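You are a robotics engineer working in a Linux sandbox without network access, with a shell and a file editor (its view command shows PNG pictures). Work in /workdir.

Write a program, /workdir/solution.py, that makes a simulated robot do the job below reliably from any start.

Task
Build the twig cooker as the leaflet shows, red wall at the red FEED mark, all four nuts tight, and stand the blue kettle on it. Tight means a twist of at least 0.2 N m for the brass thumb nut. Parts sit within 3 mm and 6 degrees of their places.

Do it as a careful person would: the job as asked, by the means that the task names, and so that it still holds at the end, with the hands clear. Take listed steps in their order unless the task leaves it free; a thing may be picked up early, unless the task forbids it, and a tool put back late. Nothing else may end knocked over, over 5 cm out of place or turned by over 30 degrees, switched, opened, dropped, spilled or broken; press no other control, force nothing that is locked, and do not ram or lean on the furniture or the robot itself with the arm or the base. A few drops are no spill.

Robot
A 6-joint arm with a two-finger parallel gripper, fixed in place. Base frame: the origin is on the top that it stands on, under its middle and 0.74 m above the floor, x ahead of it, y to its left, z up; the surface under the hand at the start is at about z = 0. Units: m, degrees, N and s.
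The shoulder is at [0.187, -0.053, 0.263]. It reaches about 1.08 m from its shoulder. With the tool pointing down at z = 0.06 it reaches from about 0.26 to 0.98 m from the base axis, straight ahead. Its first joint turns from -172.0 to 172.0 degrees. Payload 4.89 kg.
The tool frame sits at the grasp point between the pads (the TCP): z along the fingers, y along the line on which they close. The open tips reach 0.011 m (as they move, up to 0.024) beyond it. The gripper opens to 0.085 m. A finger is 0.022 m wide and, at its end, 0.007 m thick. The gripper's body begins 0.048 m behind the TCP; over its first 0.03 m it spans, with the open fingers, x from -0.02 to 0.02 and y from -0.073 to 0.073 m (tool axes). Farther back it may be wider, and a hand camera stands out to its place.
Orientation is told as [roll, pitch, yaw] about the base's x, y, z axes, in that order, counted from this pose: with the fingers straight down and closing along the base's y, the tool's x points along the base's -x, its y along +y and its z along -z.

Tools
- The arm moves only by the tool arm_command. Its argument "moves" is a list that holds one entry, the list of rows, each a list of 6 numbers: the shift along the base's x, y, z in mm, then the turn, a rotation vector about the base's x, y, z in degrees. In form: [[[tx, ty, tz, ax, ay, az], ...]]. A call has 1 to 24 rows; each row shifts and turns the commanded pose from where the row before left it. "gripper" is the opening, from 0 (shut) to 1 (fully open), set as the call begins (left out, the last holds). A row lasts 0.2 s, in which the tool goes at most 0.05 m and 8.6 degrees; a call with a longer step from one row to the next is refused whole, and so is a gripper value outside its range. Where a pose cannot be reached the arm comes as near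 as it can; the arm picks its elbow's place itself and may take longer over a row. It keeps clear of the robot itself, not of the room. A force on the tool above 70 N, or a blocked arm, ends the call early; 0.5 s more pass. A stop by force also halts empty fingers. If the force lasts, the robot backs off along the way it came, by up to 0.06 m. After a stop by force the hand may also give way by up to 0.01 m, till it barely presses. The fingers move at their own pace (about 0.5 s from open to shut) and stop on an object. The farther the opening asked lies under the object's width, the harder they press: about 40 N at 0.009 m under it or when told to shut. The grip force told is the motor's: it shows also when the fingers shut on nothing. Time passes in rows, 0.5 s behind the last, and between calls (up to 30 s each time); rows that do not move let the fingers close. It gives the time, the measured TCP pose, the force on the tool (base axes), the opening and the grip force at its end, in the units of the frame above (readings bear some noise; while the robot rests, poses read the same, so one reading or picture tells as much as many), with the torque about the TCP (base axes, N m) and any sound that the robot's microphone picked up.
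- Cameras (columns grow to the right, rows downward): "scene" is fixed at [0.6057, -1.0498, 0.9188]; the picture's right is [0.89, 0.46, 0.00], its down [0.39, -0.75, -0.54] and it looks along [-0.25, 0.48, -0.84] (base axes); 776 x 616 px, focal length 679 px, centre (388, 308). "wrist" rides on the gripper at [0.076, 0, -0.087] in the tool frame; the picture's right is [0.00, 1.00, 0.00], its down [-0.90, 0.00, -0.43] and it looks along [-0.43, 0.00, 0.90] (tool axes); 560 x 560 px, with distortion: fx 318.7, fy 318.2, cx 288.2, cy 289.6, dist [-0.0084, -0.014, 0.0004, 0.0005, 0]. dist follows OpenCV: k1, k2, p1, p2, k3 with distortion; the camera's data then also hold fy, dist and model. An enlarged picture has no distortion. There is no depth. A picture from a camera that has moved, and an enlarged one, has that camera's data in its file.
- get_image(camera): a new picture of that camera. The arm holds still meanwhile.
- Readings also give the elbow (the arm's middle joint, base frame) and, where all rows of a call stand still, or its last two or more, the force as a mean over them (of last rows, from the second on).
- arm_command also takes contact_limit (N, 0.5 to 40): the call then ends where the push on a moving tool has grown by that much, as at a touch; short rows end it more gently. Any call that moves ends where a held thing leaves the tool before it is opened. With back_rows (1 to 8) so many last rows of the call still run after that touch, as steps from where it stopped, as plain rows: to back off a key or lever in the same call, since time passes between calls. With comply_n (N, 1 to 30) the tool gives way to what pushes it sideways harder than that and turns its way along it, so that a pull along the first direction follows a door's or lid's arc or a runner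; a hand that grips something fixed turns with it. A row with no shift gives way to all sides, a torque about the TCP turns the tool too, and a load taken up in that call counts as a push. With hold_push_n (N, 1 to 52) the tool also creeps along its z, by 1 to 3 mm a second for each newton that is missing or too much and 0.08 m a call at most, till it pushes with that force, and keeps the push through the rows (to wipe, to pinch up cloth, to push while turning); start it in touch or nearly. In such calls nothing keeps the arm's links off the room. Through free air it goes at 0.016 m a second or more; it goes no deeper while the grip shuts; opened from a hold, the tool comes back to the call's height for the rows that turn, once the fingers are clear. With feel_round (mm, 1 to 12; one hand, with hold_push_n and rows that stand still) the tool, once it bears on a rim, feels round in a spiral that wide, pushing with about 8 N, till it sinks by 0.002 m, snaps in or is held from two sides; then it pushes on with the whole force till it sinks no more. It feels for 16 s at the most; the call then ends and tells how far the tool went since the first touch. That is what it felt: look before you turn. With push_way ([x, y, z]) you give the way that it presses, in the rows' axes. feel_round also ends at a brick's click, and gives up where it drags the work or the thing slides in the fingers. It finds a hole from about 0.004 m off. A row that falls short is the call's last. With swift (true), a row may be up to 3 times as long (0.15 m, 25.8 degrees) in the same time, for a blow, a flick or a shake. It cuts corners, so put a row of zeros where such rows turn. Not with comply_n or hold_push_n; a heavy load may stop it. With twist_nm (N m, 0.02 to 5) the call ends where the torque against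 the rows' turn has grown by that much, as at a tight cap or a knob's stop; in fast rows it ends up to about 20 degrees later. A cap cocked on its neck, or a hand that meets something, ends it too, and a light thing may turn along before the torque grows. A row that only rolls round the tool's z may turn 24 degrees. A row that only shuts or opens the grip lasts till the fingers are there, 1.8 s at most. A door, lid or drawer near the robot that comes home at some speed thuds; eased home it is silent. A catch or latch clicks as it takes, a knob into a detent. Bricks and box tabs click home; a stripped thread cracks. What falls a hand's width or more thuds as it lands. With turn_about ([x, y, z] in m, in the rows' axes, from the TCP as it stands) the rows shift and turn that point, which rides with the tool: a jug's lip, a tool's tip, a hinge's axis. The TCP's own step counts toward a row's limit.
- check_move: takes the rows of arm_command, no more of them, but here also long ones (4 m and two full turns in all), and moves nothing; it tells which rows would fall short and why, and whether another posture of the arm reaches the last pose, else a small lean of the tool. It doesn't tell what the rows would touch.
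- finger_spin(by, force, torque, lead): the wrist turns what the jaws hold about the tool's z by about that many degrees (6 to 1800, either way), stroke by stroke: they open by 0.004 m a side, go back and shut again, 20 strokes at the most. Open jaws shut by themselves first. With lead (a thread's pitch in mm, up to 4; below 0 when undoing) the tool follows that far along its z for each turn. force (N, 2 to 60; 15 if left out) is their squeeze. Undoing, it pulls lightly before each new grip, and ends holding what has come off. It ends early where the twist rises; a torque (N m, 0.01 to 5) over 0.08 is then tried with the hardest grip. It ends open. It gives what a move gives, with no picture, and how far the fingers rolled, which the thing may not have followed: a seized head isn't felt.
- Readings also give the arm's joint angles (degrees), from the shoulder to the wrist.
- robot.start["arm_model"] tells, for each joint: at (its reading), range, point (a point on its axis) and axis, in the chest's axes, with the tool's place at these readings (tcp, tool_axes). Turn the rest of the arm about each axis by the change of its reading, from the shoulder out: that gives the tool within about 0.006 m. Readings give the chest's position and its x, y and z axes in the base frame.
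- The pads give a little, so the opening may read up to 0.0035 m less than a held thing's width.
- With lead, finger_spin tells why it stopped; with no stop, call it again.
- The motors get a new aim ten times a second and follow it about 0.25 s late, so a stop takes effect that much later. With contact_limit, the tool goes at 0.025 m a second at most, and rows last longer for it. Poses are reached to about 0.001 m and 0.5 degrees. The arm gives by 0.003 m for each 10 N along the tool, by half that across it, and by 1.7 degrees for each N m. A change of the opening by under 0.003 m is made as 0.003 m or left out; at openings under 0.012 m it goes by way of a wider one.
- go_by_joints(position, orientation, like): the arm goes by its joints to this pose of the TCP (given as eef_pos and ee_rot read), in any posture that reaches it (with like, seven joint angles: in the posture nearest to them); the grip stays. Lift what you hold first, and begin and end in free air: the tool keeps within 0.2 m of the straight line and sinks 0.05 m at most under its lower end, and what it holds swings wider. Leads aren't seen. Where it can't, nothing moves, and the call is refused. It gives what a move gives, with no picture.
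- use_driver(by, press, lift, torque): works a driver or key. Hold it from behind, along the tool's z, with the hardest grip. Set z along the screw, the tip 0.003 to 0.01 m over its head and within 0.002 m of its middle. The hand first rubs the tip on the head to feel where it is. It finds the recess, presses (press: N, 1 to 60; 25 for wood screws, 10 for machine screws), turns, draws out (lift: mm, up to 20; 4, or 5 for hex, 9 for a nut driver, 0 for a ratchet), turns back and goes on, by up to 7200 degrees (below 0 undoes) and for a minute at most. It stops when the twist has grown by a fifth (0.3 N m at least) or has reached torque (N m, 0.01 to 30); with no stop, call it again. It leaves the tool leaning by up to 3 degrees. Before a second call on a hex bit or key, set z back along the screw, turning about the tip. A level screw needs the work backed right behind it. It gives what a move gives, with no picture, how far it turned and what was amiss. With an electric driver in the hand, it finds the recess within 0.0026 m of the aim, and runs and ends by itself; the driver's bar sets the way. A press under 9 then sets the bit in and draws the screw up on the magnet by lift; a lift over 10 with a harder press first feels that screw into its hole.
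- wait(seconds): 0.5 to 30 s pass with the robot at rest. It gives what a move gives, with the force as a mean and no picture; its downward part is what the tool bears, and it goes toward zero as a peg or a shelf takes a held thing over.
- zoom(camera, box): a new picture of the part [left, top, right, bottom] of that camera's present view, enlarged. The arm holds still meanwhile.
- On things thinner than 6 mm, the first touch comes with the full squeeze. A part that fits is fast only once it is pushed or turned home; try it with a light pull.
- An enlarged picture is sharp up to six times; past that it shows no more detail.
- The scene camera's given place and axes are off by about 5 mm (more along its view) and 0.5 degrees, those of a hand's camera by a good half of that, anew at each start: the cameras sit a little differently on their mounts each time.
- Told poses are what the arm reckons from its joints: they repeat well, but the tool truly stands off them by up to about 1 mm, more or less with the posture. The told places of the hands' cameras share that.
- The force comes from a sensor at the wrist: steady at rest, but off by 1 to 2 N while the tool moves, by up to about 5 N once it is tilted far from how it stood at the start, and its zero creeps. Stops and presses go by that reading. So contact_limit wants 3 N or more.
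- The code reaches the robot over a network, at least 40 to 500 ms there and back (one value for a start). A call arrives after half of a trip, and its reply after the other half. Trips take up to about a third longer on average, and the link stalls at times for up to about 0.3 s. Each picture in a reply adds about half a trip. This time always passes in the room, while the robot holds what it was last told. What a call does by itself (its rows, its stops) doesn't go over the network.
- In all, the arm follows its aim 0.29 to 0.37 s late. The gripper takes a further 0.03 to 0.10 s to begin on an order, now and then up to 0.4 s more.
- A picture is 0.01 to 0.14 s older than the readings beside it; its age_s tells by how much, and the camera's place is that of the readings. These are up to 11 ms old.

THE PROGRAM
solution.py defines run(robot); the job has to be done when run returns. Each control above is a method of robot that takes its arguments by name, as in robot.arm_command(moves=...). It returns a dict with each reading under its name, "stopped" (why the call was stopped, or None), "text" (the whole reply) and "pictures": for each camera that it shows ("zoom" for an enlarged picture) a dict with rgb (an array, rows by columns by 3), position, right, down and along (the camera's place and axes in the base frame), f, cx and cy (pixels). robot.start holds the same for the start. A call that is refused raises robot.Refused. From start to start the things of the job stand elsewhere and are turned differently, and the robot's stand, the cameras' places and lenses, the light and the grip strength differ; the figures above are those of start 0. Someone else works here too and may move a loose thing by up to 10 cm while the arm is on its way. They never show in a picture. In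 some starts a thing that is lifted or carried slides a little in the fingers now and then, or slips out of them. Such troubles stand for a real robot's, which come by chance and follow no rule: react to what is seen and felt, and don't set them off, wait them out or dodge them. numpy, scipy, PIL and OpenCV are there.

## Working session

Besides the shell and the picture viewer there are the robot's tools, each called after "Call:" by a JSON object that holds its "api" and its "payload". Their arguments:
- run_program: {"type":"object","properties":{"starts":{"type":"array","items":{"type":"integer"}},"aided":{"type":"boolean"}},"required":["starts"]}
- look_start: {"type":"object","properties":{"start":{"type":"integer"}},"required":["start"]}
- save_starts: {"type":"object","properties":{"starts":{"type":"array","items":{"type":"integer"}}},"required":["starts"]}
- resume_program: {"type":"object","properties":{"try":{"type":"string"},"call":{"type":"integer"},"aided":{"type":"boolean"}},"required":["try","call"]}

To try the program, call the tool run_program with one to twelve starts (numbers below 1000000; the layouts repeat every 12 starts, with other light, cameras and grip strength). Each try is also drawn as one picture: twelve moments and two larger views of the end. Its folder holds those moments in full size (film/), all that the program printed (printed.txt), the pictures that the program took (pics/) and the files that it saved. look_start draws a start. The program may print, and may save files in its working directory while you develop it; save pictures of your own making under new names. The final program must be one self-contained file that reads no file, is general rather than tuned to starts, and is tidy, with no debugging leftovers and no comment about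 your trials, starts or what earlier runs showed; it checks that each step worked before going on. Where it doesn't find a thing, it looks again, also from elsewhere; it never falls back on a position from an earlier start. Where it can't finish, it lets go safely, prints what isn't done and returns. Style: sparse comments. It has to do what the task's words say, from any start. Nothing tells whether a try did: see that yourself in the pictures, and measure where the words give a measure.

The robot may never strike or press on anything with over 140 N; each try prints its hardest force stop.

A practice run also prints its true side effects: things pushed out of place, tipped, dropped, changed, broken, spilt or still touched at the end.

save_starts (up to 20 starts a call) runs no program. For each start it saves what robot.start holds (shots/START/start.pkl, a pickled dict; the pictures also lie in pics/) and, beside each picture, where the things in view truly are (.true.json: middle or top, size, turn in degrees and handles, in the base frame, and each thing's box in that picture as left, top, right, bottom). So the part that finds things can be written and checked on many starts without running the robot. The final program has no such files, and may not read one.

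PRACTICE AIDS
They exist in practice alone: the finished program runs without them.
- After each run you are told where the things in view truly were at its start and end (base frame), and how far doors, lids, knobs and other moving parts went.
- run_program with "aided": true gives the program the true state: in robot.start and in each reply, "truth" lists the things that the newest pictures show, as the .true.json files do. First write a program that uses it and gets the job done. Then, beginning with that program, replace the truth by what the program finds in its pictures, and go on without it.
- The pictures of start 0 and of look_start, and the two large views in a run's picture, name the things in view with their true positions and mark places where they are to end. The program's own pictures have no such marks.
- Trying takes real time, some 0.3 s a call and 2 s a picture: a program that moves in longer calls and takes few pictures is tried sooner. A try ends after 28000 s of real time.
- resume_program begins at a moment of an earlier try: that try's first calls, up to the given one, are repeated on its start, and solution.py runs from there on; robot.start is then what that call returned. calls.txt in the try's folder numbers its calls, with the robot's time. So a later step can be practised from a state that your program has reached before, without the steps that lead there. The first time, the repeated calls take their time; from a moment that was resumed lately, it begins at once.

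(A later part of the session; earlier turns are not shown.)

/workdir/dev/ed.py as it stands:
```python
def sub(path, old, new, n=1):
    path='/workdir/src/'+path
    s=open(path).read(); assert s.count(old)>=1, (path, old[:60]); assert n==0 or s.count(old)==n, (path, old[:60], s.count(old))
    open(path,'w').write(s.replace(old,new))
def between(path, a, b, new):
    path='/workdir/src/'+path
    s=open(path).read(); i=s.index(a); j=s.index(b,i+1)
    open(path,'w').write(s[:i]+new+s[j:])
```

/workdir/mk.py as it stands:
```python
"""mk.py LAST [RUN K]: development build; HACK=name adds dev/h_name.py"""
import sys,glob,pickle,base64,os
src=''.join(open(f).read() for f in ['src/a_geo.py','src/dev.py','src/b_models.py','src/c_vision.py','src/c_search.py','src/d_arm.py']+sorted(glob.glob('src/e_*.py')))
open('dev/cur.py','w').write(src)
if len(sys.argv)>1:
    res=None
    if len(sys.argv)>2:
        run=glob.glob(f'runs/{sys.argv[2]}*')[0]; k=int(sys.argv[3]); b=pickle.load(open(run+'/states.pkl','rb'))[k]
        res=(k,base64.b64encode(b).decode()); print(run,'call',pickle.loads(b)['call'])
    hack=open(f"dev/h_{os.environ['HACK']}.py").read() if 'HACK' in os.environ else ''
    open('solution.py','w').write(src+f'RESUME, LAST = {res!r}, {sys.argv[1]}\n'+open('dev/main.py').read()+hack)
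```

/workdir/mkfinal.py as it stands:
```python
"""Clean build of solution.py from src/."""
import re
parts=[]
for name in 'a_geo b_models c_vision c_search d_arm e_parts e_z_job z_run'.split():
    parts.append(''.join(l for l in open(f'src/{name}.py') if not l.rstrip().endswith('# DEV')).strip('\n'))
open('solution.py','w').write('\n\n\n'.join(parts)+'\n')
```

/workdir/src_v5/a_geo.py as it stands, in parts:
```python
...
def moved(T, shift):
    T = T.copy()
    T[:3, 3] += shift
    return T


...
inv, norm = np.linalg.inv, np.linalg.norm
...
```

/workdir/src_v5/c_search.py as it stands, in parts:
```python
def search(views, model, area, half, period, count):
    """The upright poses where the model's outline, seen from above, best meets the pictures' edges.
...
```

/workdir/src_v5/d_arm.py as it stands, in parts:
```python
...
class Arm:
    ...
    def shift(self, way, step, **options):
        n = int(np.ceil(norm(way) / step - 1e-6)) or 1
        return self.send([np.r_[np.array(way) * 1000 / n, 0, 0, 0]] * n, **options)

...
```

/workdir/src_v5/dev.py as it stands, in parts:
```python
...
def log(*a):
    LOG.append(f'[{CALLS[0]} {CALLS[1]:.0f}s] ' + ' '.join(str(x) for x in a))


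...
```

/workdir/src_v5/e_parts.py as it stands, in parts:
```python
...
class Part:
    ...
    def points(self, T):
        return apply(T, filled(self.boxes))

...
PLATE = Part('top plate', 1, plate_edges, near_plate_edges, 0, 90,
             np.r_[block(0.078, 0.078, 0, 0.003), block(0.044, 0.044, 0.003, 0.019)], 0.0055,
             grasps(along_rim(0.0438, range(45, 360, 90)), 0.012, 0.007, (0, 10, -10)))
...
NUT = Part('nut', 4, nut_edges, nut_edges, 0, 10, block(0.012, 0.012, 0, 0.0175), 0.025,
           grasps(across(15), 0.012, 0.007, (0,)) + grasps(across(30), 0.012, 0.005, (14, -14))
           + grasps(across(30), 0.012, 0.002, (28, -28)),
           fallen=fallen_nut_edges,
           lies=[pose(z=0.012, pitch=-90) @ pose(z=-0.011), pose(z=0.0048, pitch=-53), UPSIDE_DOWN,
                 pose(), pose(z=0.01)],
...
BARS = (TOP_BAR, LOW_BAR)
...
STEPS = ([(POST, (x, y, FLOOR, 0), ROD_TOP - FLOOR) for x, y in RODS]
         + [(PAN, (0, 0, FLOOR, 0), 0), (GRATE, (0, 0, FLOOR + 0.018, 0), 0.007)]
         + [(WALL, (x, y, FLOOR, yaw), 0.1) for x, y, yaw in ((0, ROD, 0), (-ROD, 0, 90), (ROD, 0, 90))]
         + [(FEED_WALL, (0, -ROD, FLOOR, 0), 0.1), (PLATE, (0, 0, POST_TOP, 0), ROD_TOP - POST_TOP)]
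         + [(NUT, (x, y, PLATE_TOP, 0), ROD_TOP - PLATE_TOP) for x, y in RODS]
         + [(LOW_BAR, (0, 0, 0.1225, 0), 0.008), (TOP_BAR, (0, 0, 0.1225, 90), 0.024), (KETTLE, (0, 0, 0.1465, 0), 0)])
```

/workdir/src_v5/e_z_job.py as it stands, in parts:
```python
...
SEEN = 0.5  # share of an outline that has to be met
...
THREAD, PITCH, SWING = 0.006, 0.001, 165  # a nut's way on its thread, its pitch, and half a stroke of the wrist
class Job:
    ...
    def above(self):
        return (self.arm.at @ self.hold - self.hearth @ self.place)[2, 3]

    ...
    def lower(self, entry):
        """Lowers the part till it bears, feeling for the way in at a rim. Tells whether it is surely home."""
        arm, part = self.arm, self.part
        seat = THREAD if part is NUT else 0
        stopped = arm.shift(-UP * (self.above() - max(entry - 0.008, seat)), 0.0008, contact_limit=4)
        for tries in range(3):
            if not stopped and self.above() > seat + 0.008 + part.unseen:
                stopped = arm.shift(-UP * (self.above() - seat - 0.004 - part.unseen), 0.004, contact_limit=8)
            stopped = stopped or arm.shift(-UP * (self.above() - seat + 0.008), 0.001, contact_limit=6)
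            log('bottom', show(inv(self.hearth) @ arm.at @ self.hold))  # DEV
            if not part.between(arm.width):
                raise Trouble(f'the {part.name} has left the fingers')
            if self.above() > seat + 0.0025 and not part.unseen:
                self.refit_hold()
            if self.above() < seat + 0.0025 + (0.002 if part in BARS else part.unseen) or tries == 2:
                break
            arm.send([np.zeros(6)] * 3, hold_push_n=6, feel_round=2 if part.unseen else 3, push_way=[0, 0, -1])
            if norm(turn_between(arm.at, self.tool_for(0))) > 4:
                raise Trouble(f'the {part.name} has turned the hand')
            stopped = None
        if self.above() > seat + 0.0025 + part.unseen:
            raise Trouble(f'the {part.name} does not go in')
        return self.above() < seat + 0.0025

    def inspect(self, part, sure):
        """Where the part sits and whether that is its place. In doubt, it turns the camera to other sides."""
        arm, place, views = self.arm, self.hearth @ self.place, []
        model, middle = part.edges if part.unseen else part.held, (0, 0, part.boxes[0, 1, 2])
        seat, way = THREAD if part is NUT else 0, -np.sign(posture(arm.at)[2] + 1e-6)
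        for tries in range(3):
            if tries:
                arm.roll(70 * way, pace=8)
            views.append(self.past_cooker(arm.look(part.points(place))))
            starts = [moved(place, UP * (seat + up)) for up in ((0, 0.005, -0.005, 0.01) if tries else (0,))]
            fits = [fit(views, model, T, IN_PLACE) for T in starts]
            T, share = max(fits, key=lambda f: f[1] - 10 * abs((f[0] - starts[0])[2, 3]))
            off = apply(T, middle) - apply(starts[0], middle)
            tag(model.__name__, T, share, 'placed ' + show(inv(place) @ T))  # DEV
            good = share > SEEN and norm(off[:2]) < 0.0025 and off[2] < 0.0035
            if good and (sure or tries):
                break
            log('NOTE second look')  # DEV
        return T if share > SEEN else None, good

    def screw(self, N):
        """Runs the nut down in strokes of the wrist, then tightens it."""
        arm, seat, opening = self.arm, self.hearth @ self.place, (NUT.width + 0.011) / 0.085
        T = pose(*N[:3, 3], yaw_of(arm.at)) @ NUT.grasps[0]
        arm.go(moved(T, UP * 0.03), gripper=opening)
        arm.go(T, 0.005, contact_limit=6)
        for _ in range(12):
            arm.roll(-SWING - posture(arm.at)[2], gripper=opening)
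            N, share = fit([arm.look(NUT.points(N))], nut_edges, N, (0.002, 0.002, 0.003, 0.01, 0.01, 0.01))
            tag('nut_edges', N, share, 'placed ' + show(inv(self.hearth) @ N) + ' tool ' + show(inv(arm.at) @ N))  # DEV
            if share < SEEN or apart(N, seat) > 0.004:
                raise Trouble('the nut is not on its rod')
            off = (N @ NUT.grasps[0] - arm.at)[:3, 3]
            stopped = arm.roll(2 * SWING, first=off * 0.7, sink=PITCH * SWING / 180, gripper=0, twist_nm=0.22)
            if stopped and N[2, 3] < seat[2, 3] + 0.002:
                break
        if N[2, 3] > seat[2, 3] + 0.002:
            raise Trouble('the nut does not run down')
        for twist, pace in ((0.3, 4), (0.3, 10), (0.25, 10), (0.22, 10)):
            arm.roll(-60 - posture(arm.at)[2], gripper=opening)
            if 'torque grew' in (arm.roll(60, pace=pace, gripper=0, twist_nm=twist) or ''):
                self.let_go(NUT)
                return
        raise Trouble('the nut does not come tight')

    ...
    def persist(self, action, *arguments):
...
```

```bash
cd /workdir && cat > /tmp/e.py <<'E'
import sys; sys.path.insert(0,'dev')
from ed import sub
f='src/e_z_job.py'
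sub(f,"""        seat = THREAD if part is NUT else 0
        stopped = arm.shift(""","""        seat = THREAD if part is NUT else 0
        leeway = 0.0008 if part is PLATE else 0.0025 + (0.002 if part in BARS else part.unseen)
        stopped = arm.shift(""")
sub(f,"if self.above() < seat + 0.0025 + (0.002 if part in BARS else part.unseen) or tries == 2:","if self.above() < seat + leeway or tries == 2:")
sub(f,"""            good = share > SEEN and norm(off[:2]) < 0.0025 and off[2] < 0.0035
""","""            hangs = part is PLATE and (part.points(T) - part.points(place))[:, 2].max() > 0.0018  # caught on a rod
            good = share > SEEN and norm(off[:2]) < 0.0025 and off[2] < 0.0035 and not hangs
""")
sub(f,"""            if stopped and N[2, 3] < seat[2, 3] + 0.002:
                break
        if N[2, 3] > seat[2, 3] + 0.002:""","""            if stopped and N[2, 3] < seat[2, 3] + 0.0012:
                break
        if N[2, 3] > seat[2, 3] + 0.0012:""")
E
python /tmp/e.py && python mk.py && cat > dev/pt.py <<'E'
import glob,re,numpy as np
from scipy.spatial.transform import Rotation
for run in sorted(glob.glob('runs/0[12]*')):
    try: L=open(run+'/log.txt').read().split('\n')
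    except Exception: continue
    k=-1; out=[]
    for l in L:
        m=re.search(r'CHECKPOINT (\d+)',l)
        if m: k=int(m.group(1))
        if k!=10: continue
        m=re.search(r'bottom \((\S+) (\S+) (\S+) \| (\S+) (\S+) (\S+)\)',l)
        if m: out.append('b '+' '.join(m.groups()))
        if 'feel_round' in l: out.append('FEEL')
        m=re.search(r'near_plate_edges.* placed \((\S+) (\S+) (\S+) \| (\S+) (\S+) (\S+)\)',l)
        if m:
            x,y,z,a,b,c=map(float,m.groups()); out.append(f'top {z+78*(abs(np.radians(a))+abs(np.radians(b))):.2f} [{x} {y}]')
    if out: print(run[5:],' ; '.join(out))
E
python dev/pt.py
```

```text
Traceback (most recent call last):
  File "/tmp/e.py", line 4, in <module>
    sub(f,"""        seat = THREAD if part is NUT else 0
    ~~~^^^^^^^^^^^^^^^^^^^^^^^^^^^^^^^^^^^^^^^^^^^^^^^^^
  File "/workdir/dev/ed.py", line 3, in sub
    s=open(path).read(); assert s.count(old)>=1, (path, old[:60]); assert n==0 or s.count(old)==n, (path, old[:60], s.count(old))
      ~~~~^^^^^^
FileNotFoundError: [Errno 2] No such file or directory: '/workdir/src/src/e_z_job.py'
python3.13: can't open file '/workdir/dev/pt.py': [Errno 2] No such file or directory
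```

```bash
cd /workdir && sed -i "s#f='src/e_z_job.py'#f='e_z_job.py'#" /tmp/e.py && python /tmp/e.py && python mk.py; cat > dev/pt.py <<'E'
import glob,re,numpy as np
from scipy.spatial.transform import Rotation
for run in sorted(glob.glob('runs/0[12]*')):
    try: L=open(run+'/log.txt').read().split('\n')
    except Exception: continue
    k=-1; out=[]
    for l in L:
        m=re.search(r'CHECKPOINT (\d+)',l)
        if m: k=int(m.group(1))
        if k!=10: continue
        m=re.search(r'bottom \((\S+) (\S+) (\S+) \| (\S+) (\S+) (\S+)\)',l)
        if m: out.append('b '+' '.join(m.groups()))
        if 'feel_round' in l: out.append('FEEL')
        m=re.search(r'near_plate_edges.* placed \((\S+) (\S+) (\S+) \| (\S+) (\S+) (\S+)\)',l)
        if m:
            x,y,z,a,b,c=map(float,m.groups()); out.append(f'top {z+78*(abs(np.radians(a))+abs(np.radians(b))):.2f} [{x} {y}]')
    if out: print(run[5:],' ; '.join(out))
E
python dev/pt.py
```

```text
012_start24 b -0.51 -0.21 111.69 0.01 -0.06 -0.05 ; top 0.31 [-0.52 -0.23]
012_start25 b -0.23 -0.29 112.07 -0.16 0.05 -0.14 ; top -0.03 [-0.43 -0.4]
012_start27 b 0.30 -0.45 111.83 0.08 -0.10 0.03 ; top 0.01 [0.3 -0.53]
012_start28 b 0.19 0.13 112.08 -0.04 0.06 0.16 ; top 0.23 [0.0 -0.04]
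012_start29 b -0.17 -0.05 112.15 -0.10 -0.13 0.29 ; top 0.32 [-0.02 0.04]
012_start31 b 0.57 -0.04 112.13 -0.02 -0.09 0.32 ; top -0.30 [0.11 -0.04]
012_start32 b -0.24 -0.95 111.68 0.05 0.02 0.09 ; top 0.00 [0.02 -0.84]
012_start33 b -0.14 -0.56 111.44 -0.11 -0.18 -89.90 ; top 0.19 [0.48 -0.04]
012_start34 b 0.21 -0.54 112.09 0.07 0.16 0.01 ; top 0.48 [0.11 -0.64]
012_start35 b -0.26 -0.27 111.83 -0.08 -0.03 -89.99 ; top 0.12 [0.11 -0.41]
015_start24 b 0.46 -0.80 115.21 -0.04 0.12 0.07 ; FEEL ; b -0.58 1.43 111.59 0.17 -0.14 0.08 ; top 0.26 [-0.94 1.16]
015_start26 b 0.44 0.28 112.13 -0.13 0.06 0.10 ; top 0.34 [0.47 0.37]
015_start29 b -0.26 0.07 112.19 -0.01 -0.10 -0.12 ; top 0.01 [0.32 0.25]
015_start30 b -0.33 -0.05 112.44 -0.22 -0.01 89.98 ; top -0.10 [0.01 -0.05]
015_start31 b 0.93 -0.19 113.62 0.59 0.13 -0.17 ; top 3.10 [0.97 -0.24]
015_start36 b 0.31 -0.32 112.10 -0.01 -0.02 -0.02 ; top 0.23 [0.11 -0.25]
015_start37 b 0.03 0.24 112.23 -0.05 0.09 0.08 ; top -0.03 [0.21 0.51]
015_start39 b 0.13 0.12 111.77 0.06 -0.13 -0.17 ; top 0.06 [0.02 0.52]
015_start40 b 0.27 -0.05 111.64 0.07 0.00 -0.11 ; top 0.08 [-0.21 0.19]
015_start44 b -0.32 -0.73 111.61 -0.18 -0.04 0.26 ; top -0.06 [-0.32 -0.59]
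015_start45 b 0.27 -0.20 111.96 0.16 0.06 -90.12 ; top -0.02 [0.09 0.31]
015_start46 b 0.02 -0.13 111.88 0.02 -0.15 0.04 ; top 0.03 [-0.14 -0.18]
016_start32 b -0.00 0.24 112.00 0.11 0.08 0.02 ; top -0.22 [-0.4 -0.06]
020_start100 b -0.51 0.14 111.82 0.02 -0.07 -0.06 ; top -0.12 [-0.44 -0.09]
020_start101 b -0.07 -0.14 114.04 -0.07 0.17 0.12 ; top 3.79 [-0.61 -0.43]
020_start102 b -0.76 0.50 115.59 -0.04 0.16 89.81 ; FEEL ; b -0.51 0.58 112.99 -0.33 0.28 89.91 ; top 0.43 [0.81 0.8]
020_start103 b 0.43 -0.24 113.05 0.24 -0.05 -0.24 ; top 3.17 [0.33 0.14]
020_start104 b -0.45 -0.20 111.69 -0.01 0.13 0.18 ; top -0.09 [-0.34 -0.19]
020_start105 b -0.27 -0.59 112.26 0.12 -0.02 -89.79 ; top 0.36 [0.31 -0.25]
020_start106 b -0.50 0.04 111.73 -0.05 -0.11 0.17 ; top 0.01 [-0.44 -0.16]
020_start108 b 0.06 -0.65 111.83 -0.09 -0.12 0.20 ; top -0.10 [0.04 -0.38]
020_start109 b -0.17 -0.64 111.60 -0.11 -0.09 -0.14 ; top -0.08 [-0.06 -0.24]
020_start110 b 0.40 0.51 111.41 0.25 -0.12 0.09 ; top -0.52 [0.53 0.11]
020_start111 b -1.14 0.83 111.69 0.28 0.27 -0.24 ; top -0.20 [-0.9 0.59]
023_start140 b 0.30 0.40 111.85 -0.17 0.00 0.09 ; top -0.23 [0.14 0.26]
023_start141 b 0.11 -0.37 111.91 0.02 0.00 -89.86 ; top -0.01 [0.09 -0.03]
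023_start142 b -0.05 0.44 111.51 -0.00 -0.07 -0.28 ; top -0.01 [-0.13 0.57]
023_start143 b 0.24 0.42 111.72 0.00 -0.01 -89.92 ; top 0.27 [-0.4 0.12]
023_start146 b 0.29 -0.21 112.03 0.13 -0.11 -0.12 ; top 0.19 [-0.01 0.04]
023_start150 b 0.16 0.12 111.73 0.18 -0.18 90.29 ; top -0.21 [-0.42 0.02]
024_start204 b 0.52 -0.14 111.56 -0.05 0.01 0.08 ; top -0.26 [0.35 -0.15]
024_start205 b -0.34 -0.54 111.82 -0.13 -0.03 90.22 ; top -0.08 [-0.72 0.42]
024_start206 b 0.31 0.10 111.70 0.09 0.02 -0.04 ; top 0.18 [0.23 -0.03]
024_start207 b -0.56 -0.32 111.92 -0.08 -0.12 0.06 ; top 0.06 [-0.37 -0.11]
024_start208 b 0.80 0.18 112.47 -0.06 0.10 0.22 ; top 0.13 [0.54 0.25]
024_start209 b -0.44 0.06 111.98 -0.03 0.13 0.13 ; top 0.11 [-0.07 -0.01]
024_start210 b 1.08 -0.13 112.03 -0.23 0.03 89.90 ; top 0.02 [-0.01 -0.73]
024_start211 b 0.14 -0.09 111.91 0.06 -0.00 -0.11 ; top -0.30 [0.55 -0.48]
024_start212 b -0.12 -0.27 112.16 0.03 0.05 -0.03 ; top 0.17 [-0.24 -0.14]
024_start213 b 0.63 0.21 111.82 -0.09 0.05 -90.02 ; top 0.18 [-0.22 0.58]
024_start214 b 0.18 -0.00 112.05 -0.08 -0.17 0.04 ; top 0.06 [0.15 0.05]
024_start215 b -0.79 0.08 112.26 0.15 -0.11 -90.15 ; top 0.24 [0.08 -0.41]
```

```bash
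cd /workdir && cat > dev/h_plate.py <<'E'
def AFTER(job):
    rng = np.random.default_rng(int(abs(job.robot.start['eef_pos'][0]) * 1e4))
    tool_for, send, take, state = job.tool_for, job.arm.send, job.take, dict(off=np.zeros(3), feel=True, takes=0)
    job.tool_for = lambda above: moved(tool_for(above), state['off'] * (state['takes'] < 2))
    job.arm.send = lambda rows, **o: None if 'feel_round' in o and not state['feel'] and state['takes'] < 2 else send(rows, **o)

    def counted(*a):
        state['takes'] += 1
        return take(*a)
    job.take = counted
    for i in range(5):
        part, place = job.built.pop()
        job.loose.append((part, job.hearth @ place))
        a = rng.uniform(0, 2 * np.pi)
        state.update(off=np.array([np.cos(a), np.sin(a), 0]) * 0.0009, feel=i % 2 == 1, takes=0)
        log('CHECKPOINT', 10)
        log('HACK cycle', i, state)
        job.persist(job.install, *STEPS[10])
E
HACK=plate python mk.py 11
```

```text
(no output)
```

Call:
{"api": "run_program", "payload": {"starts": [312,316,319,317,321,314], "aided": true}}

```text
start 312: the program ran to its end; ended at 893 s after 467 calls; force stops 0; side effects: none; picture: runs/029_start312/film.png
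truly, at the start (base frame, m): cooker hearth middle [0.278, -0.517, 0.065], turned 85.0 degrees; grooved post middle [0.353, -0.955, 0.062], turned 62.0 degrees; grooved post middle [0.377, -0.911, 0.062], turned 62.0 degrees; grooved post middle [0.292, -0.922, 0.062], turned 62.0 degrees; grooved post middle [0.315, -0.878, 0.062], turned 62.0 degrees; feed wall middle [0.393, -0.727, 0.06], turned 86.0 degrees; vented wall middle [0.343, -0.723, 0.06], turned 86.0 degrees; vented wall middle [0.293, -0.719, 0.06], turned 86.0 degrees; vented wall middle [0.243, -0.715, 0.06], turned 86.0 degrees; ash pan middle [0.446, -0.292, 0.012], turned 84.0 degrees; fire grate middle [0.448, -0.118, 0.014], turned 95.0 degrees; top plate middle [0.239, -0.276, 0.01], turned 87.0 degrees; pot bar middle [0.493, -0.735, 0.022], turned 86.0 degrees; pot bar middle [0.444, -0.731, 0.022], turned 86.0 degrees; blue billy kettle middle [0.198, -0.107, 0.06], turned 167.0 degrees; brass thumb nut middle [0.503, -0.608, 0.009], turned 83.0 degrees
truly, at the end (base frame, m): cooker hearth middle [0.278, -0.517, 0.065], turned 85.0 degrees; grooved post middle [0.326, -0.587, 0.062], turned -4.0 degrees; grooved post middle [0.337, -0.456, 0.062], turned 86.0 degrees; grooved post middle [0.207, -0.446, 0.062], turned -4.0 degrees; grooved post middle [0.197, -0.576, 0.062], turned 85.0 degrees; feed wall middle [0.332, -0.522, 0.062], turned 85.0 degrees; vented wall middle [0.272, -0.451, 0.062], turned 175.0 degrees; vented wall middle [0.261, -0.582, 0.062], turned 175.0 degrees; vented wall middle [0.202, -0.512, 0.062], turned 85.0 degrees; ash pan middle [0.267, -0.517, 0.024], turned 50.0 degrees; fire grate middle [0.267, -0.516, 0.044], turned 85.0 degrees; top plate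 middle [0.267, -0.517, 0.122], turned 85.0 degrees; pot bar middle [0.493, -0.735, 0.022], turned 86.0 degrees; pot bar middle [0.443, -0.731, 0.022], turned 86.0 degrees; blue billy kettle middle [0.198, -0.107, 0.06], turned 167.0 degrees; brass thumb nut middle [0.503, -0.608, 0.009], turned 83.0 degrees

start 316: the program ran to its end; ended at 1017 s after 560 calls; force stops 0; side effects: none; picture: runs/029_start316/film.png
truly, at the start (base frame, m): cooker hearth middle [0.316, -0.539, 0.065], turned 83.0 degrees; grooved post middle [0.314, -0.902, 0.062], turned 100.0 degrees; grooved post middle [0.305, -0.852, 0.062], turned 100.0 degrees; grooved post middle [0.245, -0.914, 0.062], turned 100.0 degrees; grooved post middle [0.236, -0.865, 0.062], turned 100.0 degrees; feed wall middle [0.32, -0.722, 0.06], turned 85.0 degrees; vented wall middle [0.27, -0.718, 0.06], turned 85.0 degrees; vented wall middle [0.22, -0.714, 0.06], turned 85.0 degrees; vented wall middle [0.17, -0.71, 0.06], turned 85.0 degrees; ash pan middle [0.409, -0.331, 0.012], turned 91.0 degrees; fire grate middle [0.457, -0.166, 0.014], turned 82.0 degrees; top plate middle [0.226, -0.326, 0.01], turned 88.0 degrees; pot bar middle [0.42, -0.73, 0.022], turned 85.0 degrees; pot bar middle [0.371, -0.726, 0.022], turned 85.0 degrees; blue billy kettle middle [0.271, -0.122, 0.06], turned -170.0 degrees; brass thumb nut middle [0.483, -0.67, 0.009], turned 126.0 degrees
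truly, at the end (base frame, m): cooker hearth middle [0.316, -0.539, 0.065], turned 83.0 degrees; grooved post middle [0.362, -0.61, 0.062], turned 83.0 degrees; grooved post middle [0.248, -0.466, 0.062], turned 84.0 degrees; grooved post middle [0.377, -0.481, 0.062], turned 83.0 degrees; grooved post middle [0.232, -0.594, 0.062], turned 82.0 degrees; feed wall middle [0.37, -0.546, 0.062], turned 83.0 degrees; vented wall middle [0.297, -0.603, 0.062], turned 173.0 degrees; vented wall middle [0.241, -0.53, 0.062], turned 83.0 degrees; vented wall middle [0.313, -0.473, 0.062], turned 173.0 degrees; ash pan middle [0.305, -0.538, 0.024], turned 63.0 degrees; fire grate middle [0.305, -0.539, 0.044], turned 83.0 degrees; top plate middle [0.304, -0.539, 0.122], turned 83.0 degrees; pot bar middle [0.419, -0.73, 0.022], turned 85.0 degrees; pot bar middle [0.37, -0.726, 0.022], turned 85.0 degrees; blue billy kettle middle [0.271, -0.122, 0.06], turned -170.0 degrees; brass thumb nut middle [0.483, -0.67, 0.009], turned 126.0 degrees
stopped in row 8: the held thing left the tool; the commanded pose is now the measured one; trying again
the top plate is not in its place; trying again
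the top plate is not in its place; trying again

start 319: the program ran to its end; ended at 837 s after 458 calls; force stops 0; side effects: none; picture: runs/029_start319/film.png
truly, at the start (base frame, m): cooker hearth middle [0.323, -0.534, 0.065], turned 97.0 degrees; grooved post middle [0.426, -0.9, 0.062], turned 101.0 degrees; grooved post middle [0.416, -0.85, 0.062], turned 101.0 degrees; grooved post middle [0.357, -0.913, 0.062], turned 101.0 degrees; grooved post middle [0.347, -0.863, 0.062], turned 101.0 degrees; feed wall middle [0.378, -0.72, 0.06], turned 98.0 degrees; vented wall middle [0.329, -0.727, 0.06], turned 98.0 degrees; vented wall middle [0.279, -0.734, 0.06], turned 98.0 degrees; vented wall middle [0.23, -0.741, 0.06], turned 98.0 degrees; ash pan middle [0.441, -0.304, 0.012], turned 84.0 degrees; fire grate middle [0.46, -0.15, 0.014], turned 78.0 degrees; top plate middle [0.235, -0.319, 0.01], turned 79.0 degrees; pot bar middle [0.479, -0.706, 0.022], turned 98.0 degrees; pot bar middle [0.429, -0.713, 0.022], turned 98.0 degrees; blue billy kettle middle [0.299, -0.125, 0.06], turned -179.0 degrees; brass thumb nut middle [0.496, -0.612, 0.009], turned 85.0 degrees
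truly, at the end (base frame, m): cooker hearth middle [0.323, -0.534, 0.065], turned 97.0 degrees; grooved post middle [0.384, -0.593, 0.062], turned 97.0 degrees; grooved post middle [0.24, -0.479, 0.062], turned 96.0 degrees; grooved post middle [0.369, -0.463, 0.062], turned 97.0 degrees; grooved post middle [0.255, -0.608, 0.062], turned 96.0 degrees; feed wall middle [0.377, -0.529, 0.062], turned 97.0 degrees; vented wall middle [0.304, -0.471, 0.062], turned -173.0 degrees; vented wall middle [0.319, -0.601, 0.062], turned -173.0 degrees; ash pan middle [0.313, -0.535, 0.024], turned 55.0 degrees; fire grate middle [0.312, -0.536, 0.044], turned 91.0 degrees; top plate middle [0.313, -0.536, 0.122], turned 97.0 degrees; pot bar middle [0.477, -0.706, 0.022], turned 98.0 degrees; pot bar middle [0.427, -0.713, 0.022], turned 98.0 degrees; blue billy kettle middle [0.299, -0.125, 0.06], turned -179.0 degrees; brass thumb nut middle [0.496, -0.612, 0.009], turned 85.0 degrees; brass thumb nut middle [0.497, -0.558, 0.009], turned 108.0 degrees

start 317: the program ran to its end; ended at 913 s after 539 calls; force stops 0; side effects: none; picture: runs/029_start317/film.png
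truly, at the start (base frame, m): cooker hearth middle [0.547, 0.148, 0.065], turned 40.0 degrees; grooved post middle [0.332, -0.212, 0.062], turned 34.0 degrees; grooved post middle [0.373, -0.184, 0.062], turned 34.0 degrees; grooved post middle [0.292, -0.154, 0.062], turned 34.0 degrees; grooved post middle [0.334, -0.126, 0.062], turned 34.0 degrees; feed wall middle [0.439, -0.052, 0.06], turned 44.0 degrees; vented wall middle [0.404, -0.016, 0.06], turned 44.0 degrees; vented wall middle [0.37, 0.02, 0.06], turned 44.0 degrees; vented wall middle [0.335, 0.056, 0.06], turned 44.0 degrees; ash pan middle [0.787, 0.158, 0.012], turned 49.0 degrees; fire grate middle [0.934, 0.323, 0.014], turned 55.0 degrees; top plate middle [0.698, 0.312, 0.01], turned 39.0 degrees; pot bar middle [0.508, -0.125, 0.022], turned 44.0 degrees; pot bar middle [0.474, -0.089, 0.022], turned 44.0 degrees; blue billy kettle middle [0.756, 0.505, 0.06], turned 128.0 degrees; brass thumb nut middle [0.636, 0.032, 0.009], turned 24.0 degrees
truly, at the end (base frame, m): cooker hearth middle [0.547, 0.148, 0.065], turned 40.0 degrees; grooved post middle [0.632, 0.148, 0.062], turned -140.0 degrees; grooved post middle [0.532, 0.065, 0.062], turned 40.0 degrees; grooved post middle [0.448, 0.164, 0.062], turned 39.0 degrees; grooved post middle [0.548, 0.248, 0.062], turned 131.0 degrees; feed wall middle [0.581, 0.107, 0.062], turned 40.0 degrees; vented wall middle [0.59, 0.198, 0.062], turned -50.0 degrees; vented wall middle [0.491, 0.114, 0.062], turned -50.0 degrees; vented wall middle [0.498, 0.205, 0.062], turned 40.0 degrees; ash pan middle [0.54, 0.156, 0.024], turned 81.0 degrees; fire grate middle [0.541, 0.157, 0.044], turned 40.0 degrees; top plate middle [0.539, 0.157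, 0.122], turned 40.0 degrees; pot bar middle [0.507, -0.124, 0.022], turned 44.0 degrees; pot bar middle [0.472, -0.088, 0.022], turned 44.0 degrees; blue billy kettle middle [0.756, 0.505, 0.06], turned 128.0 degrees; brass thumb nut middle [0.636, 0.032, 0.009], turned 24.0 degrees
the top plate does not go in; trying again
the top plate does not go in; trying again
the top plate is not in its place; trying again

start 321: the program ran to its end; ended at 868 s after 514 calls; force stops 0; side effects: none; picture: runs/029_start321/film.png
truly, at the start (base frame, m): cooker hearth middle [0.289, -0.531, 0.065], turned 104.0 degrees; grooved post middle [0.281, -0.898, 0.062], turned 99.0 degrees; grooved post middle [0.273, -0.849, 0.062], turned 99.0 degrees; grooved post middle [0.212, -0.909, 0.062], turned 99.0 degrees; grooved post middle [0.204, -0.86, 0.062], turned 99.0 degrees; feed wall middle [0.345, -0.735, 0.06], turned 83.0 degrees; vented wall middle [0.295, -0.728, 0.06], turned 83.0 degrees; vented wall middle [0.246, -0.722, 0.06], turned 83.0 degrees; vented wall middle [0.196, -0.715, 0.06], turned 83.0 degrees; ash pan middle [0.4, -0.316, 0.012], turned 90.0 degrees; fire grate middle [0.435, -0.122, 0.014], turned 79.0 degrees; top plate middle [0.227, -0.301, 0.01], turned 73.0 degrees; pot bar middle [0.445, -0.748, 0.022], turned 83.0 degrees; pot bar middle [0.395, -0.741, 0.022], turned 83.0 degrees; blue billy kettle middle [0.231, -0.085, 0.06], turned 153.0 degrees; brass thumb nut middle [0.469, -0.635, 0.009], turned 87.0 degrees
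truly, at the end (base frame, m): cooker hearth middle [0.288, -0.531, 0.065], turned 104.0 degrees; grooved post middle [0.357, -0.581, 0.062], turned 103.0 degrees; grooved post middle [0.199, -0.487, 0.062], turned 101.0 degrees; grooved post middle [0.325, -0.456, 0.062], turned 104.0 degrees; grooved post middle [0.23, -0.613, 0.062], turned 103.0 degrees; feed wall middle [0.341, -0.518, 0.062], turned 104.0 degrees; vented wall middle [0.262, -0.472, 0.062], turned 14.0 degrees; vented wall middle [0.293, -0.597, 0.062], turned 14.0 degrees; vented wall middle [0.214, -0.549, 0.062], turned 104.0 degrees; ash pan middle [0.277, -0.534, 0.024], turned 55.0 degrees; fire grate middle [0.278, -0.534, 0.044], turned 104.0 degrees; top plate middle [0.278, -0.534, 0.122], turned -76.0 degrees; pot bar middle [0.444, -0.747, 0.022], turned 83.0 degrees; pot bar middle [0.395, -0.741, 0.022], turned 83.0 degrees; blue billy kettle middle [0.231, -0.085, 0.06], turned 153.0 degrees; brass thumb nut middle [0.469, -0.635, 0.009], turned 87.0 degrees
the top plate does not go in; trying again
the top plate is not in its place; trying again

start 314: the program ran to its end; ended at 776 s after 479 calls; force stops 0; side effects: none; picture: runs/029_start314/film.png
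truly, at the start (base frame, m): cooker hearth middle [0.506, -0.31, 0.065], turned 8.0 degrees; grooved post middle [0.083, -0.49, 0.062], turned 9.0 degrees; grooved post middle [0.132, -0.481, 0.062], turned 9.0 degrees; grooved post middle [0.072, -0.42, 0.062], turned 9.0 degrees; grooved post middle [0.121, -0.412, 0.062], turned 9.0 degrees; feed wall middle [0.241, -0.401, 0.06], turned 3.0 degrees; vented wall middle [0.238, -0.351, 0.06], turned 3.0 degrees; vented wall middle [0.235, -0.302, 0.06], turned 3.0 degrees; vented wall middle [0.232, -0.252, 0.06], turned 3.0 degrees; ash pan middle [0.684, -0.443, 0.012], turned 2.0 degrees; fire grate middle [0.835, -0.45, 0.014], turned 12.0 degrees; top plate middle [0.713, -0.236, 0.01], turned -1.0 degrees; pot bar middle [0.246, -0.502, 0.022], turned 3.0 degrees; pot bar middle [0.243, -0.452, 0.022], turned 3.0 degrees; blue billy kettle middle [0.89, -0.28, 0.06], turned 72.0 degrees; brass thumb nut middle [0.359, -0.416, 0.009], turned 6.0 degrees
truly, at the end (base frame, m): cooker hearth middle [0.506, -0.31, 0.065], turned 8.0 degrees; grooved post middle [0.578, -0.354, 0.062], turned 99.0 degrees; grooved post middle [0.45, -0.373, 0.062], turned 9.0 degrees; grooved post middle [0.431, -0.244, 0.062], turned 98.0 degrees; grooved post middle [0.559, -0.225, 0.062], turned 9.0 degrees; feed wall middle [0.514, -0.364, 0.062], turned 8.0 degrees; vented wall middle [0.569, -0.29, 0.062], turned -82.0 degrees; vented wall middle [0.44, -0.309, 0.062], turned -82.0 degrees; vented wall middle [0.495, -0.235, 0.062], turned 8.0 degrees; ash pan middle [0.504, -0.299, 0.024], turned -29.0 degrees; fire grate middle [0.505, -0.299, 0.044], turned 8.0 degrees; top plate middle [0.505, -0.299, 0.122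], turned 98.0 degrees; pot bar middle [0.246, -0.502, 0.022], turned 3.0 degrees; pot bar middle [0.243, -0.452, 0.022], turned 3.0 degrees; blue billy kettle middle [0.89, -0.28, 0.06], turned 72.0 degrees; brass thumb nut middle [0.359, -0.416, 0.009], turned 6.0 degrees
the top plate is not in its place; trying again
```

```bash
cd /workdir; sed -i "s#runs/0\[12\]\*#runs/029*#; s#        if 'feel_round' in l#        if 'HACK cycle' in l: out.append('\\\\n   '+('feel' if 'True' in l else 'nofeel'))\n        if 'TROUBLE' in l: out.append(l.split('TROUBLE')[1][:40].upper())\n        if 'feel_round' in l#" dev/pt.py; python dev/pt.py
```

```text
029_start312 b -1.21 0.01 111.42 -0.09 -0.15 0.24 ; top 0.21 [-1.07 0.11] ; 
   nofeel ; b -0.67 0.51 111.87 0.10 0.09 0.02 ; top 0.12 [-0.61 0.31] ; 
   feel ; b -0.55 -1.27 114.50 -0.01 -0.11 0.06 ; FEEL ; b 0.99 0.64 111.12 -0.08 -0.60 -0.01 ; top -0.01 [0.74 0.96] ; 
   nofeel ; b 0.79 0.61 112.06 0.35 0.02 -0.16 ; top 0.12 [0.56 0.23] ; 
   feel ; b -0.73 0.88 114.93 0.02 -0.05 0.23 ; FEEL ; b 0.96 -0.76 112.36 0.76 0.05 -0.21 ; top -0.14 [0.81 -0.8] ; 
   nofeel ; b -0.55 0.02 115.00 -0.04 0.03 -0.08 ; b -0.50 -0.08 113.46 0.12 -0.01 0.02 ; b -0.43 -0.44 111.96 0.19 -0.08 0.02 ; top 0.18 [-0.76 -0.23]
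029_start314 b 0.16 0.16 111.80 0.16 -0.09 -0.12 ; top 0.13 [-0.1 0.45] ; 
   nofeel ; b 0.30 -1.30 114.88 -0.02 -0.14 0.12 ; b 0.53 -0.75 111.85 0.04 0.01 -0.00 ; top -0.17 [0.07 -0.78] ; 
   feel ; b -0.42 -1.00 115.12 -0.16 0.04 0.00 ; FEEL ; b 0.80 0.77 112.13 -0.30 -0.13 -0.02 ; top 0.01 [0.95 0.89] ; 
   nofeel ; b -0.23 -0.34 113.11 -0.53 0.02 -0.02 ; b -0.39 0.10 113.02 -0.39 0.16 0.08 ; b -0.33 0.24 113.02 -0.39 0.16 -0.02 ; top 3.07 [-0.26 0.28] ; top 3.29 [-0.28 0.38] ; top 3.44 [-0.21 0.49] ;  THE TOP PLATE IS NOT IN ITS PLACE ; b 0.91 0.33 111.99 -0.18 -0.16 89.79 ; top 0.14 [0.33 -0.83] ; 
   feel ; b -0.11 -0.09 113.26 -0.20 0.23 89.83 ; FEEL ; b -0.41 1.22 111.80 0.02 -0.54 89.26 ; top -0.05 [0.84 0.37] ; 
   nofeel ; b 0.69 -0.22 111.98 0.07 -0.11 89.83 ; top 0.02 [-0.06 -1.11]
029_start316  STOPPED IN ROW 8: THE HELD THING LEFT T ; b -0.15 0.49 111.42 -0.24 -0.00 0.25 ; top -0.34 [-0.05 0.29] ; 
   nofeel ; b 0.11 -0.65 114.25 0.17 -0.27 -0.24 ; b 0.59 -0.42 113.26 0.24 -0.34 -0.34 ; b -0.61 -0.82 112.01 -0.04 0.08 -0.02 ; top -0.47 [-0.83 -0.74] ; 
   feel ; b 0.99 -0.35 112.72 0.46 -0.15 -0.14 ; top 2.62 [0.74 -0.08] ; top 2.81 [0.91 -0.04] ; top 2.91 [1.05 -0.04] ;  THE TOP PLATE IS NOT IN ITS PLACE ; b -0.25 -0.67 111.30 0.09 -0.00 -0.11 ; top -0.29 [-0.85 -0.29] ; 
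   nofeel ; b 0.58 -1.14 113.27 -0.19 0.65 0.06 ; b 0.47 -1.09 113.24 -0.05 0.65 0.08 ; b 0.57 -1.08 113.14 -0.05 0.65 0.08 ; top 2.60 [-0.01 -1.14] ; top 2.73 [0.05 -1.12] ; top 3.05 [0.17 -1.12] ;  THE TOP PLATE IS NOT IN ITS PLACE ; b -0.72 0.11 111.52 0.05 0.11 -0.15 ; top -0.21 [-0.46 -0.12] ; 
   feel ; b 0.71 -0.46 114.84 -0.26 -0.00 0.14 ; FEEL ; b -0.30 0.11 111.46 -0.08 -0.38 0.76 ; top -0.49 [-0.47 0.5] ; 
   nofeel ; b -0.89 0.01 115.56 -0.12 0.21 -0.07 ; top -0.44 [-0.8 0.3]
029_start317 b -0.90 -0.35 111.72 -0.08 0.12 0.12 ; top 0.02 [-0.59 -0.28] ; 
   nofeel ; b -1.02 -0.73 112.05 0.11 0.06 -0.20 ; top 0.24 [-0.88 -0.73] ; 
   feel ; b -1.05 -0.06 115.00 -0.19 0.17 -0.13 ; FEEL ; b -0.03 -0.02 111.51 0.15 1.11 -0.39 ; top 0.17 [0.28 0.11] ; 
   nofeel ; b 0.96 -0.59 111.89 -0.03 0.06 -0.03 ; top 0.40 [0.76 -0.37] ; 
   feel ; b 1.40 -0.39 128.70 0.06 -0.20 -0.00 ; FEEL ; b 0.54 -0.50 112.30 -0.27 -0.31 -0.36 ; top 0.06 [0.59 -0.53] ; 
   nofeel ; b -0.97 -0.87 115.18 -0.09 0.06 -0.08 ; b -0.74 -0.94 114.84 -0.14 -0.02 -0.05 ; b -0.71 -0.84 114.84 0.04 -0.03 -0.05 ;  THE TOP PLATE DOES NOT GO IN ; b -0.89 -0.77 115.38 0.06 -0.03 0.09 ; b -1.17 -0.38 115.05 -0.03 0.03 0.01 ; b -1.03 -0.20 115.04 -0.02 0.03 -0.02 ;  THE TOP PLATE DOES NOT GO IN ; b -0.46 -1.05 114.50 0.08 -0.02 0.13 ; b -0.42 -1.08 114.30 0.15 0.05 0.13 ; b -0.42 -1.08 114.30 0.15 0.05 0.13 ; top 3.03 [-0.54 -0.95] ; top 2.93 [-0.52 -1.0] ; top 3.00 [-0.45 -1.08] ;  THE TOP PLATE IS NOT IN ITS PLACE ; b 0.02 -0.35 114.04 -0.00 -0.25 -0.26 ; FEEL ; b -0.00 1.19 111.76 0.14 -0.11 0.14 ; top 0.17 [0.29 1.11]
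029_start319 b -0.65 0.11 114.09 -0.01 0.00 -0.29 ; FEEL ; b 0.16 0.68 111.10 0.42 -0.42 0.01 ; top -0.03 [-0.16 0.78] ; 
   nofeel ; b -0.75 -0.58 114.58 -0.08 0.08 -0.09 ; b -0.36 -0.63 113.39 -0.34 -0.05 0.06 ; b -0.85 -1.10 111.60 -0.20 -0.19 0.06 ; top -0.09 [-0.9 -0.58] ; 
   feel ; b -0.45 -0.54 121.92 0.20 0.10 -0.18 ; FEEL ; b -0.35 -0.81 111.84 0.96 -0.86 -0.00 ; top -0.20 [-0.53 -0.79] ; 
   nofeel ; b -0.53 -0.60 115.04 0.03 0.05 -0.01 ; b -0.35 -0.30 114.32 0.09 -0.02 -0.00 ; b -0.38 -0.50 111.82 0.09 -0.02 -0.00 ; top -0.14 [-0.59 -0.12] ; 
   feel ; b -0.02 0.54 113.09 -0.15 0.27 0.04 ; FEEL ; b 0.82 -0.65 111.32 0.28 -0.57 0.49 ; top -0.14 [0.81 -0.47] ; 
   nofeel ; b -0.64 -0.32 113.35 0.27 0.13 0.05 ; b -0.55 -0.43 113.45 0.27 0.13 0.05 ; b -0.47 -0.60 113.08 -0.08 0.21 0.01 ; top -0.10 [-0.32 -0.09]
029_start321 b -0.42 -0.08 112.17 -0.15 -0.00 -89.97 ; top 0.37 [0.09 -0.37] ; 
   nofeel ; b 0.26 0.34 112.20 0.14 -0.02 -89.83 ; top 0.09 [-0.36 0.22] ; 
   feel ; b 1.07 0.34 115.31 0.12 -0.07 -90.16 ; FEEL ; b -0.28 0.17 111.90 0.78 -0.30 -90.09 ; top 0.51 [-0.17 -0.52] ; 
   nofeel ; b -1.45 -0.18 115.49 0.01 -0.15 -90.33 ; b -1.22 -0.32 115.21 0.20 -0.13 -90.03 ; b -1.20 -0.48 115.25 0.09 -0.09 -90.03 ;  THE TOP PLATE DOES NOT GO IN ; b -1.18 -0.30 114.55 -0.19 0.16 -89.71 ; b -0.76 -0.35 114.12 0.01 0.55 -89.94 ; b -0.47 -0.10 111.61 0.16 0.27 -90.05 ; top 0.03 [0.57 -0.54] ; 
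   feel ; b 0.69 0.97 114.04 -0.23 -0.66 -90.06 ; FEEL ; b -0.05 0.38 111.71 0.61 0.45 -90.12 ; top 0.31 [0.51 0.41] ; 
   nofeel ; b 0.88 -0.59 114.19 -0.16 -0.12 -90.24 ; b 0.81 -0.47 114.09 -0.16 -0.12 -90.24 ; b 0.77 -0.43 114.08 -0.23 -0.05 -90.24 ; top 3.15 [0.72 0.77] ; top 3.23 [0.75 0.89] ; top 3.22 [0.75 1.01] ;  THE TOP PLATE IS NOT IN ITS PLACE ; b -0.04 -0.10 112.39 0.04 0.05 -179.77 ; top 0.24 [-0.23 0.17]
```

```bash
cd /workdir && python mkfinal.py && cp solution.py dev/final_2.py && rm -rf src_v6 && cp -r src src_v6; for r in runs/0{12,15,20,23,24,25,29}_*; do t=$(grep -v -e 'The cooker is built' $r/printed.txt 2>/dev/null | sed 's/; the commanded pose is now the measured one//; s/; trying again//; s/stopped in row [0-9]*: //' | cut -c1-70 | uniq -c | tr -s ' ' | tr '\n' '|' | cut -c1-330); [ -n "$t" ] && echo "${r#runs/}: $t"; done; ls -d runs/0{12,15,20,23,24,25,29}_* | wc -l
```

```text
012_start24:  1 post: the post sits badly| 1 grate: the grate is not where it was| 1 vented wall: the vented wall sits badly| 1 vented wall: the vented wall does not go in| 1 bar with its notch up: this is the other bar|
012_start25:  1 bar with its notch up: this is the other bar|
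012_start26:  1 did not get to {T[:3, 3].round(3)}: {stopped}')| 1 <run_path>.Trouble: the arm did not get to [ 0.016 -0.446 0.38 ]: Non| 1 |
012_start27:  1 nut: the nut is not where it was| 1 bar with its notch up: this is the other bar| 6 kettle: the hearth is not where it was| 1 n.py", line 1011, in step| 1 raise Trouble(f'gave up on the {step[0].name}')| 1 <run_path>.Trouble: gave up on the kettle| 1 |
012_start28:  1 post: the held thing left the tool| 1 bar with its notch up: this is the other bar|
012_start29:  1 bar with its notch up: this is the other bar| 6 kettle: the hearth is not where it was| 1 n.py", line 1011, in step| 1 raise Trouble(f'gave up on the {step[0].name}')| 1 <run_path>.Trouble: gave up on the kettle| 1 |
012_start30:  1 ash pan: the ash pan is not where it was| 1 grate: the arm did not get to [ 0.417 -0.127 0.196]: the held thing l| 6 top plate: the fingers missed the top plate| 1 y", line 1011, in step| 1 raise Trouble(f'gave up on the {step[0].name}')| 1 <run_path>.Trouble: gave up on the top plate| 1 |
012_start31:  1 grate: the grate is not where it was| 2 nut: the arm did not get to [ 0.369 -0.398 0.028]: the force on the t| 1 bar with its notch up: this is the other bar| 6 kettle: the hearth is not where it was| 1 n.py", line 1011, in step| 1 raise Trouble(f'gave up on the {step[0].name}')| 1 <run_path>.Trouble: gave up on the kettle| 1
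012_start32:  1 bar with its notch up: this is the other bar|
012_start33:  1 post: the arm did not get to [ 0.204 -0.86 0.253]: the held thing le| 1 bar with its notch up: this is the other bar|
012_start34:  1 nut: the nut is not where it was| 1 bar with its notch up: this is the other bar|
012_start35:  1 vented wall: the vented wall is not where it was| 1 bar with its notch up: this is the other bar|
015_start24:  1 this is the other bar|
015_start26:  1 the nut is not where it was|
015_start29:  1 the grate is not where it was| 1 the arm did not get to [0.934 0.32 0.3 ]: None|
015_start37:  1 the nut is not where it was|
015_start45:  1 this is the other bar|
015_start46:  1 the feed wall is not where it was|
020_start101:  1 the arm did not get to [ 0.615 -0.013 0.189]: the held thing left the| 1 the arm did not get to [0.7 0.067 0.189]: the held thing left the to| 1 the nut is not where it was| 7 the nut is not to be found| 1 ^^^^^^^^^^^^^^| 1 File "solution.py", line 1106, in persist| 1 raise Trouble('giving up')| 1 <run_path>.Trouble: giving u
020_start102:  1 the held thing left the tool| 1 the arm did not get to [ 0.312 -0.522 0.198]: the held thing left the| 1 the grate is not where it was| 1 the arm did not get to [ 0.383 -0.578 0.189]: the held thing left the| 1 the nut is not in its place| 7 the nut is not on its rod| 1 ^^^^^^^^^^^^^^| 1 File "solution.py", line 1106, in pers
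020_start103:  1 the ash pan is not where it was| 1 the arm did not get to [ 0.497 -0.613 0.19 ]: the held thing left the| 1 the nut is not where it was| 1 the arm did not get to [ 0.479 -0.706 0.21 ]: the held thing left the| 1 the bar with its notch up is not where it was|
020_start104:  1 the arm did not get to [ 0.477 -0.292 0.191]: the held thing left the|
020_start107:  2 the vented wall does not go in| 1 the vented wall is not in its place| 1 the held thing left the tool| 5 the vented wall is not in its place| 1 ^^^^^^^^^^^^^^| 1 File "solution.py", line 1106, in persist| 1 raise Trouble('giving up')| 1 <run_path>.Trouble: giving up| 1 |
020_start108:  1 the held thing left the tool| 1 the nut is not where it was| 2 the nut is not to be found| 1 the nut is not where it was| 6 the nut is not to be found| 1 ^^^^^^^^^^^^^^| 1 File "solution.py", line 1106, in persist| 1 raise Trouble('giving up')| 1 <run_path>.Trouble: giving up| 1 |
020_start110:  1 this is the other bar|
023_start140:  2 dropped| 1 the nut had fallen over| 1 dropped| 4 the nut had fallen over| 1 dropped| 1 the nut had fallen over| 1 the arm did not get to [ 0.44 -0.335 0.054]: the held thing left the| 7 the nut is out of reach| 1 ^^^^^^^^^^^^^^| 1 File "solution.py", line 1342, in persist| 1 raise Trouble('giving up')| 1 <run_path>.Trouble: g
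023_start141:  1 the grate is not where it was| 2 dropped| 1 the arm did not get to [ 0.47 -0.637 0.029]: the force on the tool c| 1 the nut had fallen over| 1 dropped| 2 the nut had fallen over| 12 the nut is out of reach| 1 ^^^^^^^^^^^^^^| 1 File "solution.py", line 1342, in persist| 1 raise Trouble('giving up')| 1 <run_path>.Trouble: givin
023_start142:  3 dropped| 2 the nut had fallen over| 12 the nut is not to be found| 1 ^^^^^^^^^^^^^^| 1 File "solution.py", line 1342, in persist| 1 raise Trouble('giving up')| 1 <run_path>.Trouble: giving up| 1 |
023_start143:  1 the vented wall is out of reach| 2 dropped| 2 the nut had fallen over| 1 dropped| 4 the nut had fallen over| 1 dropped| 2 the nut had fallen over|
023_start146:  1 the nut is not where it was| 2 dropped| 1 the nut had fallen over| 11 the nut is out of reach| 1 ^^^^^^^^^^^^^^| 1 File "solution.py", line 1342, in persist| 1 raise Trouble('giving up')| 1 <run_path>.Trouble: giving up| 1 |
023_start150:  2 dropped| 1 the nut had fallen over| 1 dropped| 1 the arm did not get to [ 0.508 -0.565 0.198]: the held thing left the| 1 the nut is not where it was| 2 the nut had fallen over| 12 the nut is not to be found| 1 ^^^^^^^^^^^^^^| 1 File "solution.py", line 1342, in persist| 1 raise Trouble('giving up')| 1 <run_path>.Trouble: giv
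024_start205:  1 the held thing left the tool| 2 the nut is not where it was| 1 the nut had fallen over|
024_start206:  1 the grate is not where it was|
024_start207:  1 the arm did not get to [0.715 0.531 0.061]: the force on the tool chan| 1 the arm did not get to [0.711 0.528 0.061]: the force on the tool chan| 1 this is the other bar|
024_start208:  1 the arm did not get to [ 0.457 -0.167 0.197]: the held thing left the|
024_start210:  1 the ash pan is not where it was| 1 the arm did not get to [ 0.199 -0.285 0.19 ]: the held thing left the| 1 the top plate is not where it was| 1 the held thing left the tool|
024_start211:  1 the vented wall is not where it was| 1 the arm did not get to [ 0.42 -0.398 0.192]: the held thing left the| 1 the nut is not where it was|
024_start212:  1 the ash pan is not where it was|
025_start300:  1 the nut is not where it was| 1 this is the other bar| 1 the held thing left the tool|
025_start303:  1 this is the other bar|
025_start304:  1 the grate is not where it was|
025_start305:  1 this is the other bar| 1 the arm did not get to [0.76 0.498 0.295]: the held thing left the to| 1 the kettle is not where it was|
025_start306:  1 the arm did not get to [ 0.313 -0.521 0.197]: the held thing left the| 1 the grate is not where it was| 1 the held thing left the tool| 1 the arm did not get to [ 0.473 -0.432 0.19 ]: the held thing left the| 1 the arm did not get to [ 0.418 -0.112 0.186]: the held thing left the| 2 the nut had fallen over| 1 the held thing l
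025_start309:  1 the arm did not get to [ 0.444 -0.746 0.209]: the held thing left the| 1 the bar with its notch up is not where it was| 5 this is the other bar| 1 the bar with its notch up is not where it was| 3 the bar with its notch up is not to be found| 1 the bar with its notch up is not where it was| 1 giving up. Not done: bar with its 
025_start311:  1 the grate is not where it was| 1 the arm did not get to [ 0.239 -0.1 0.295]: the held thing left the| 1 the kettle is not where it was|
029_start314:  1 the top plate is not in its place|
029_start316:  1 the held thing left the tool| 2 the top plate is not in its place|
029_start317:  2 the top plate does not go in| 1 the top plate is not in its place|
029_start321:  1 the top plate does not go in| 1 the top plate is not in its place|
72
```

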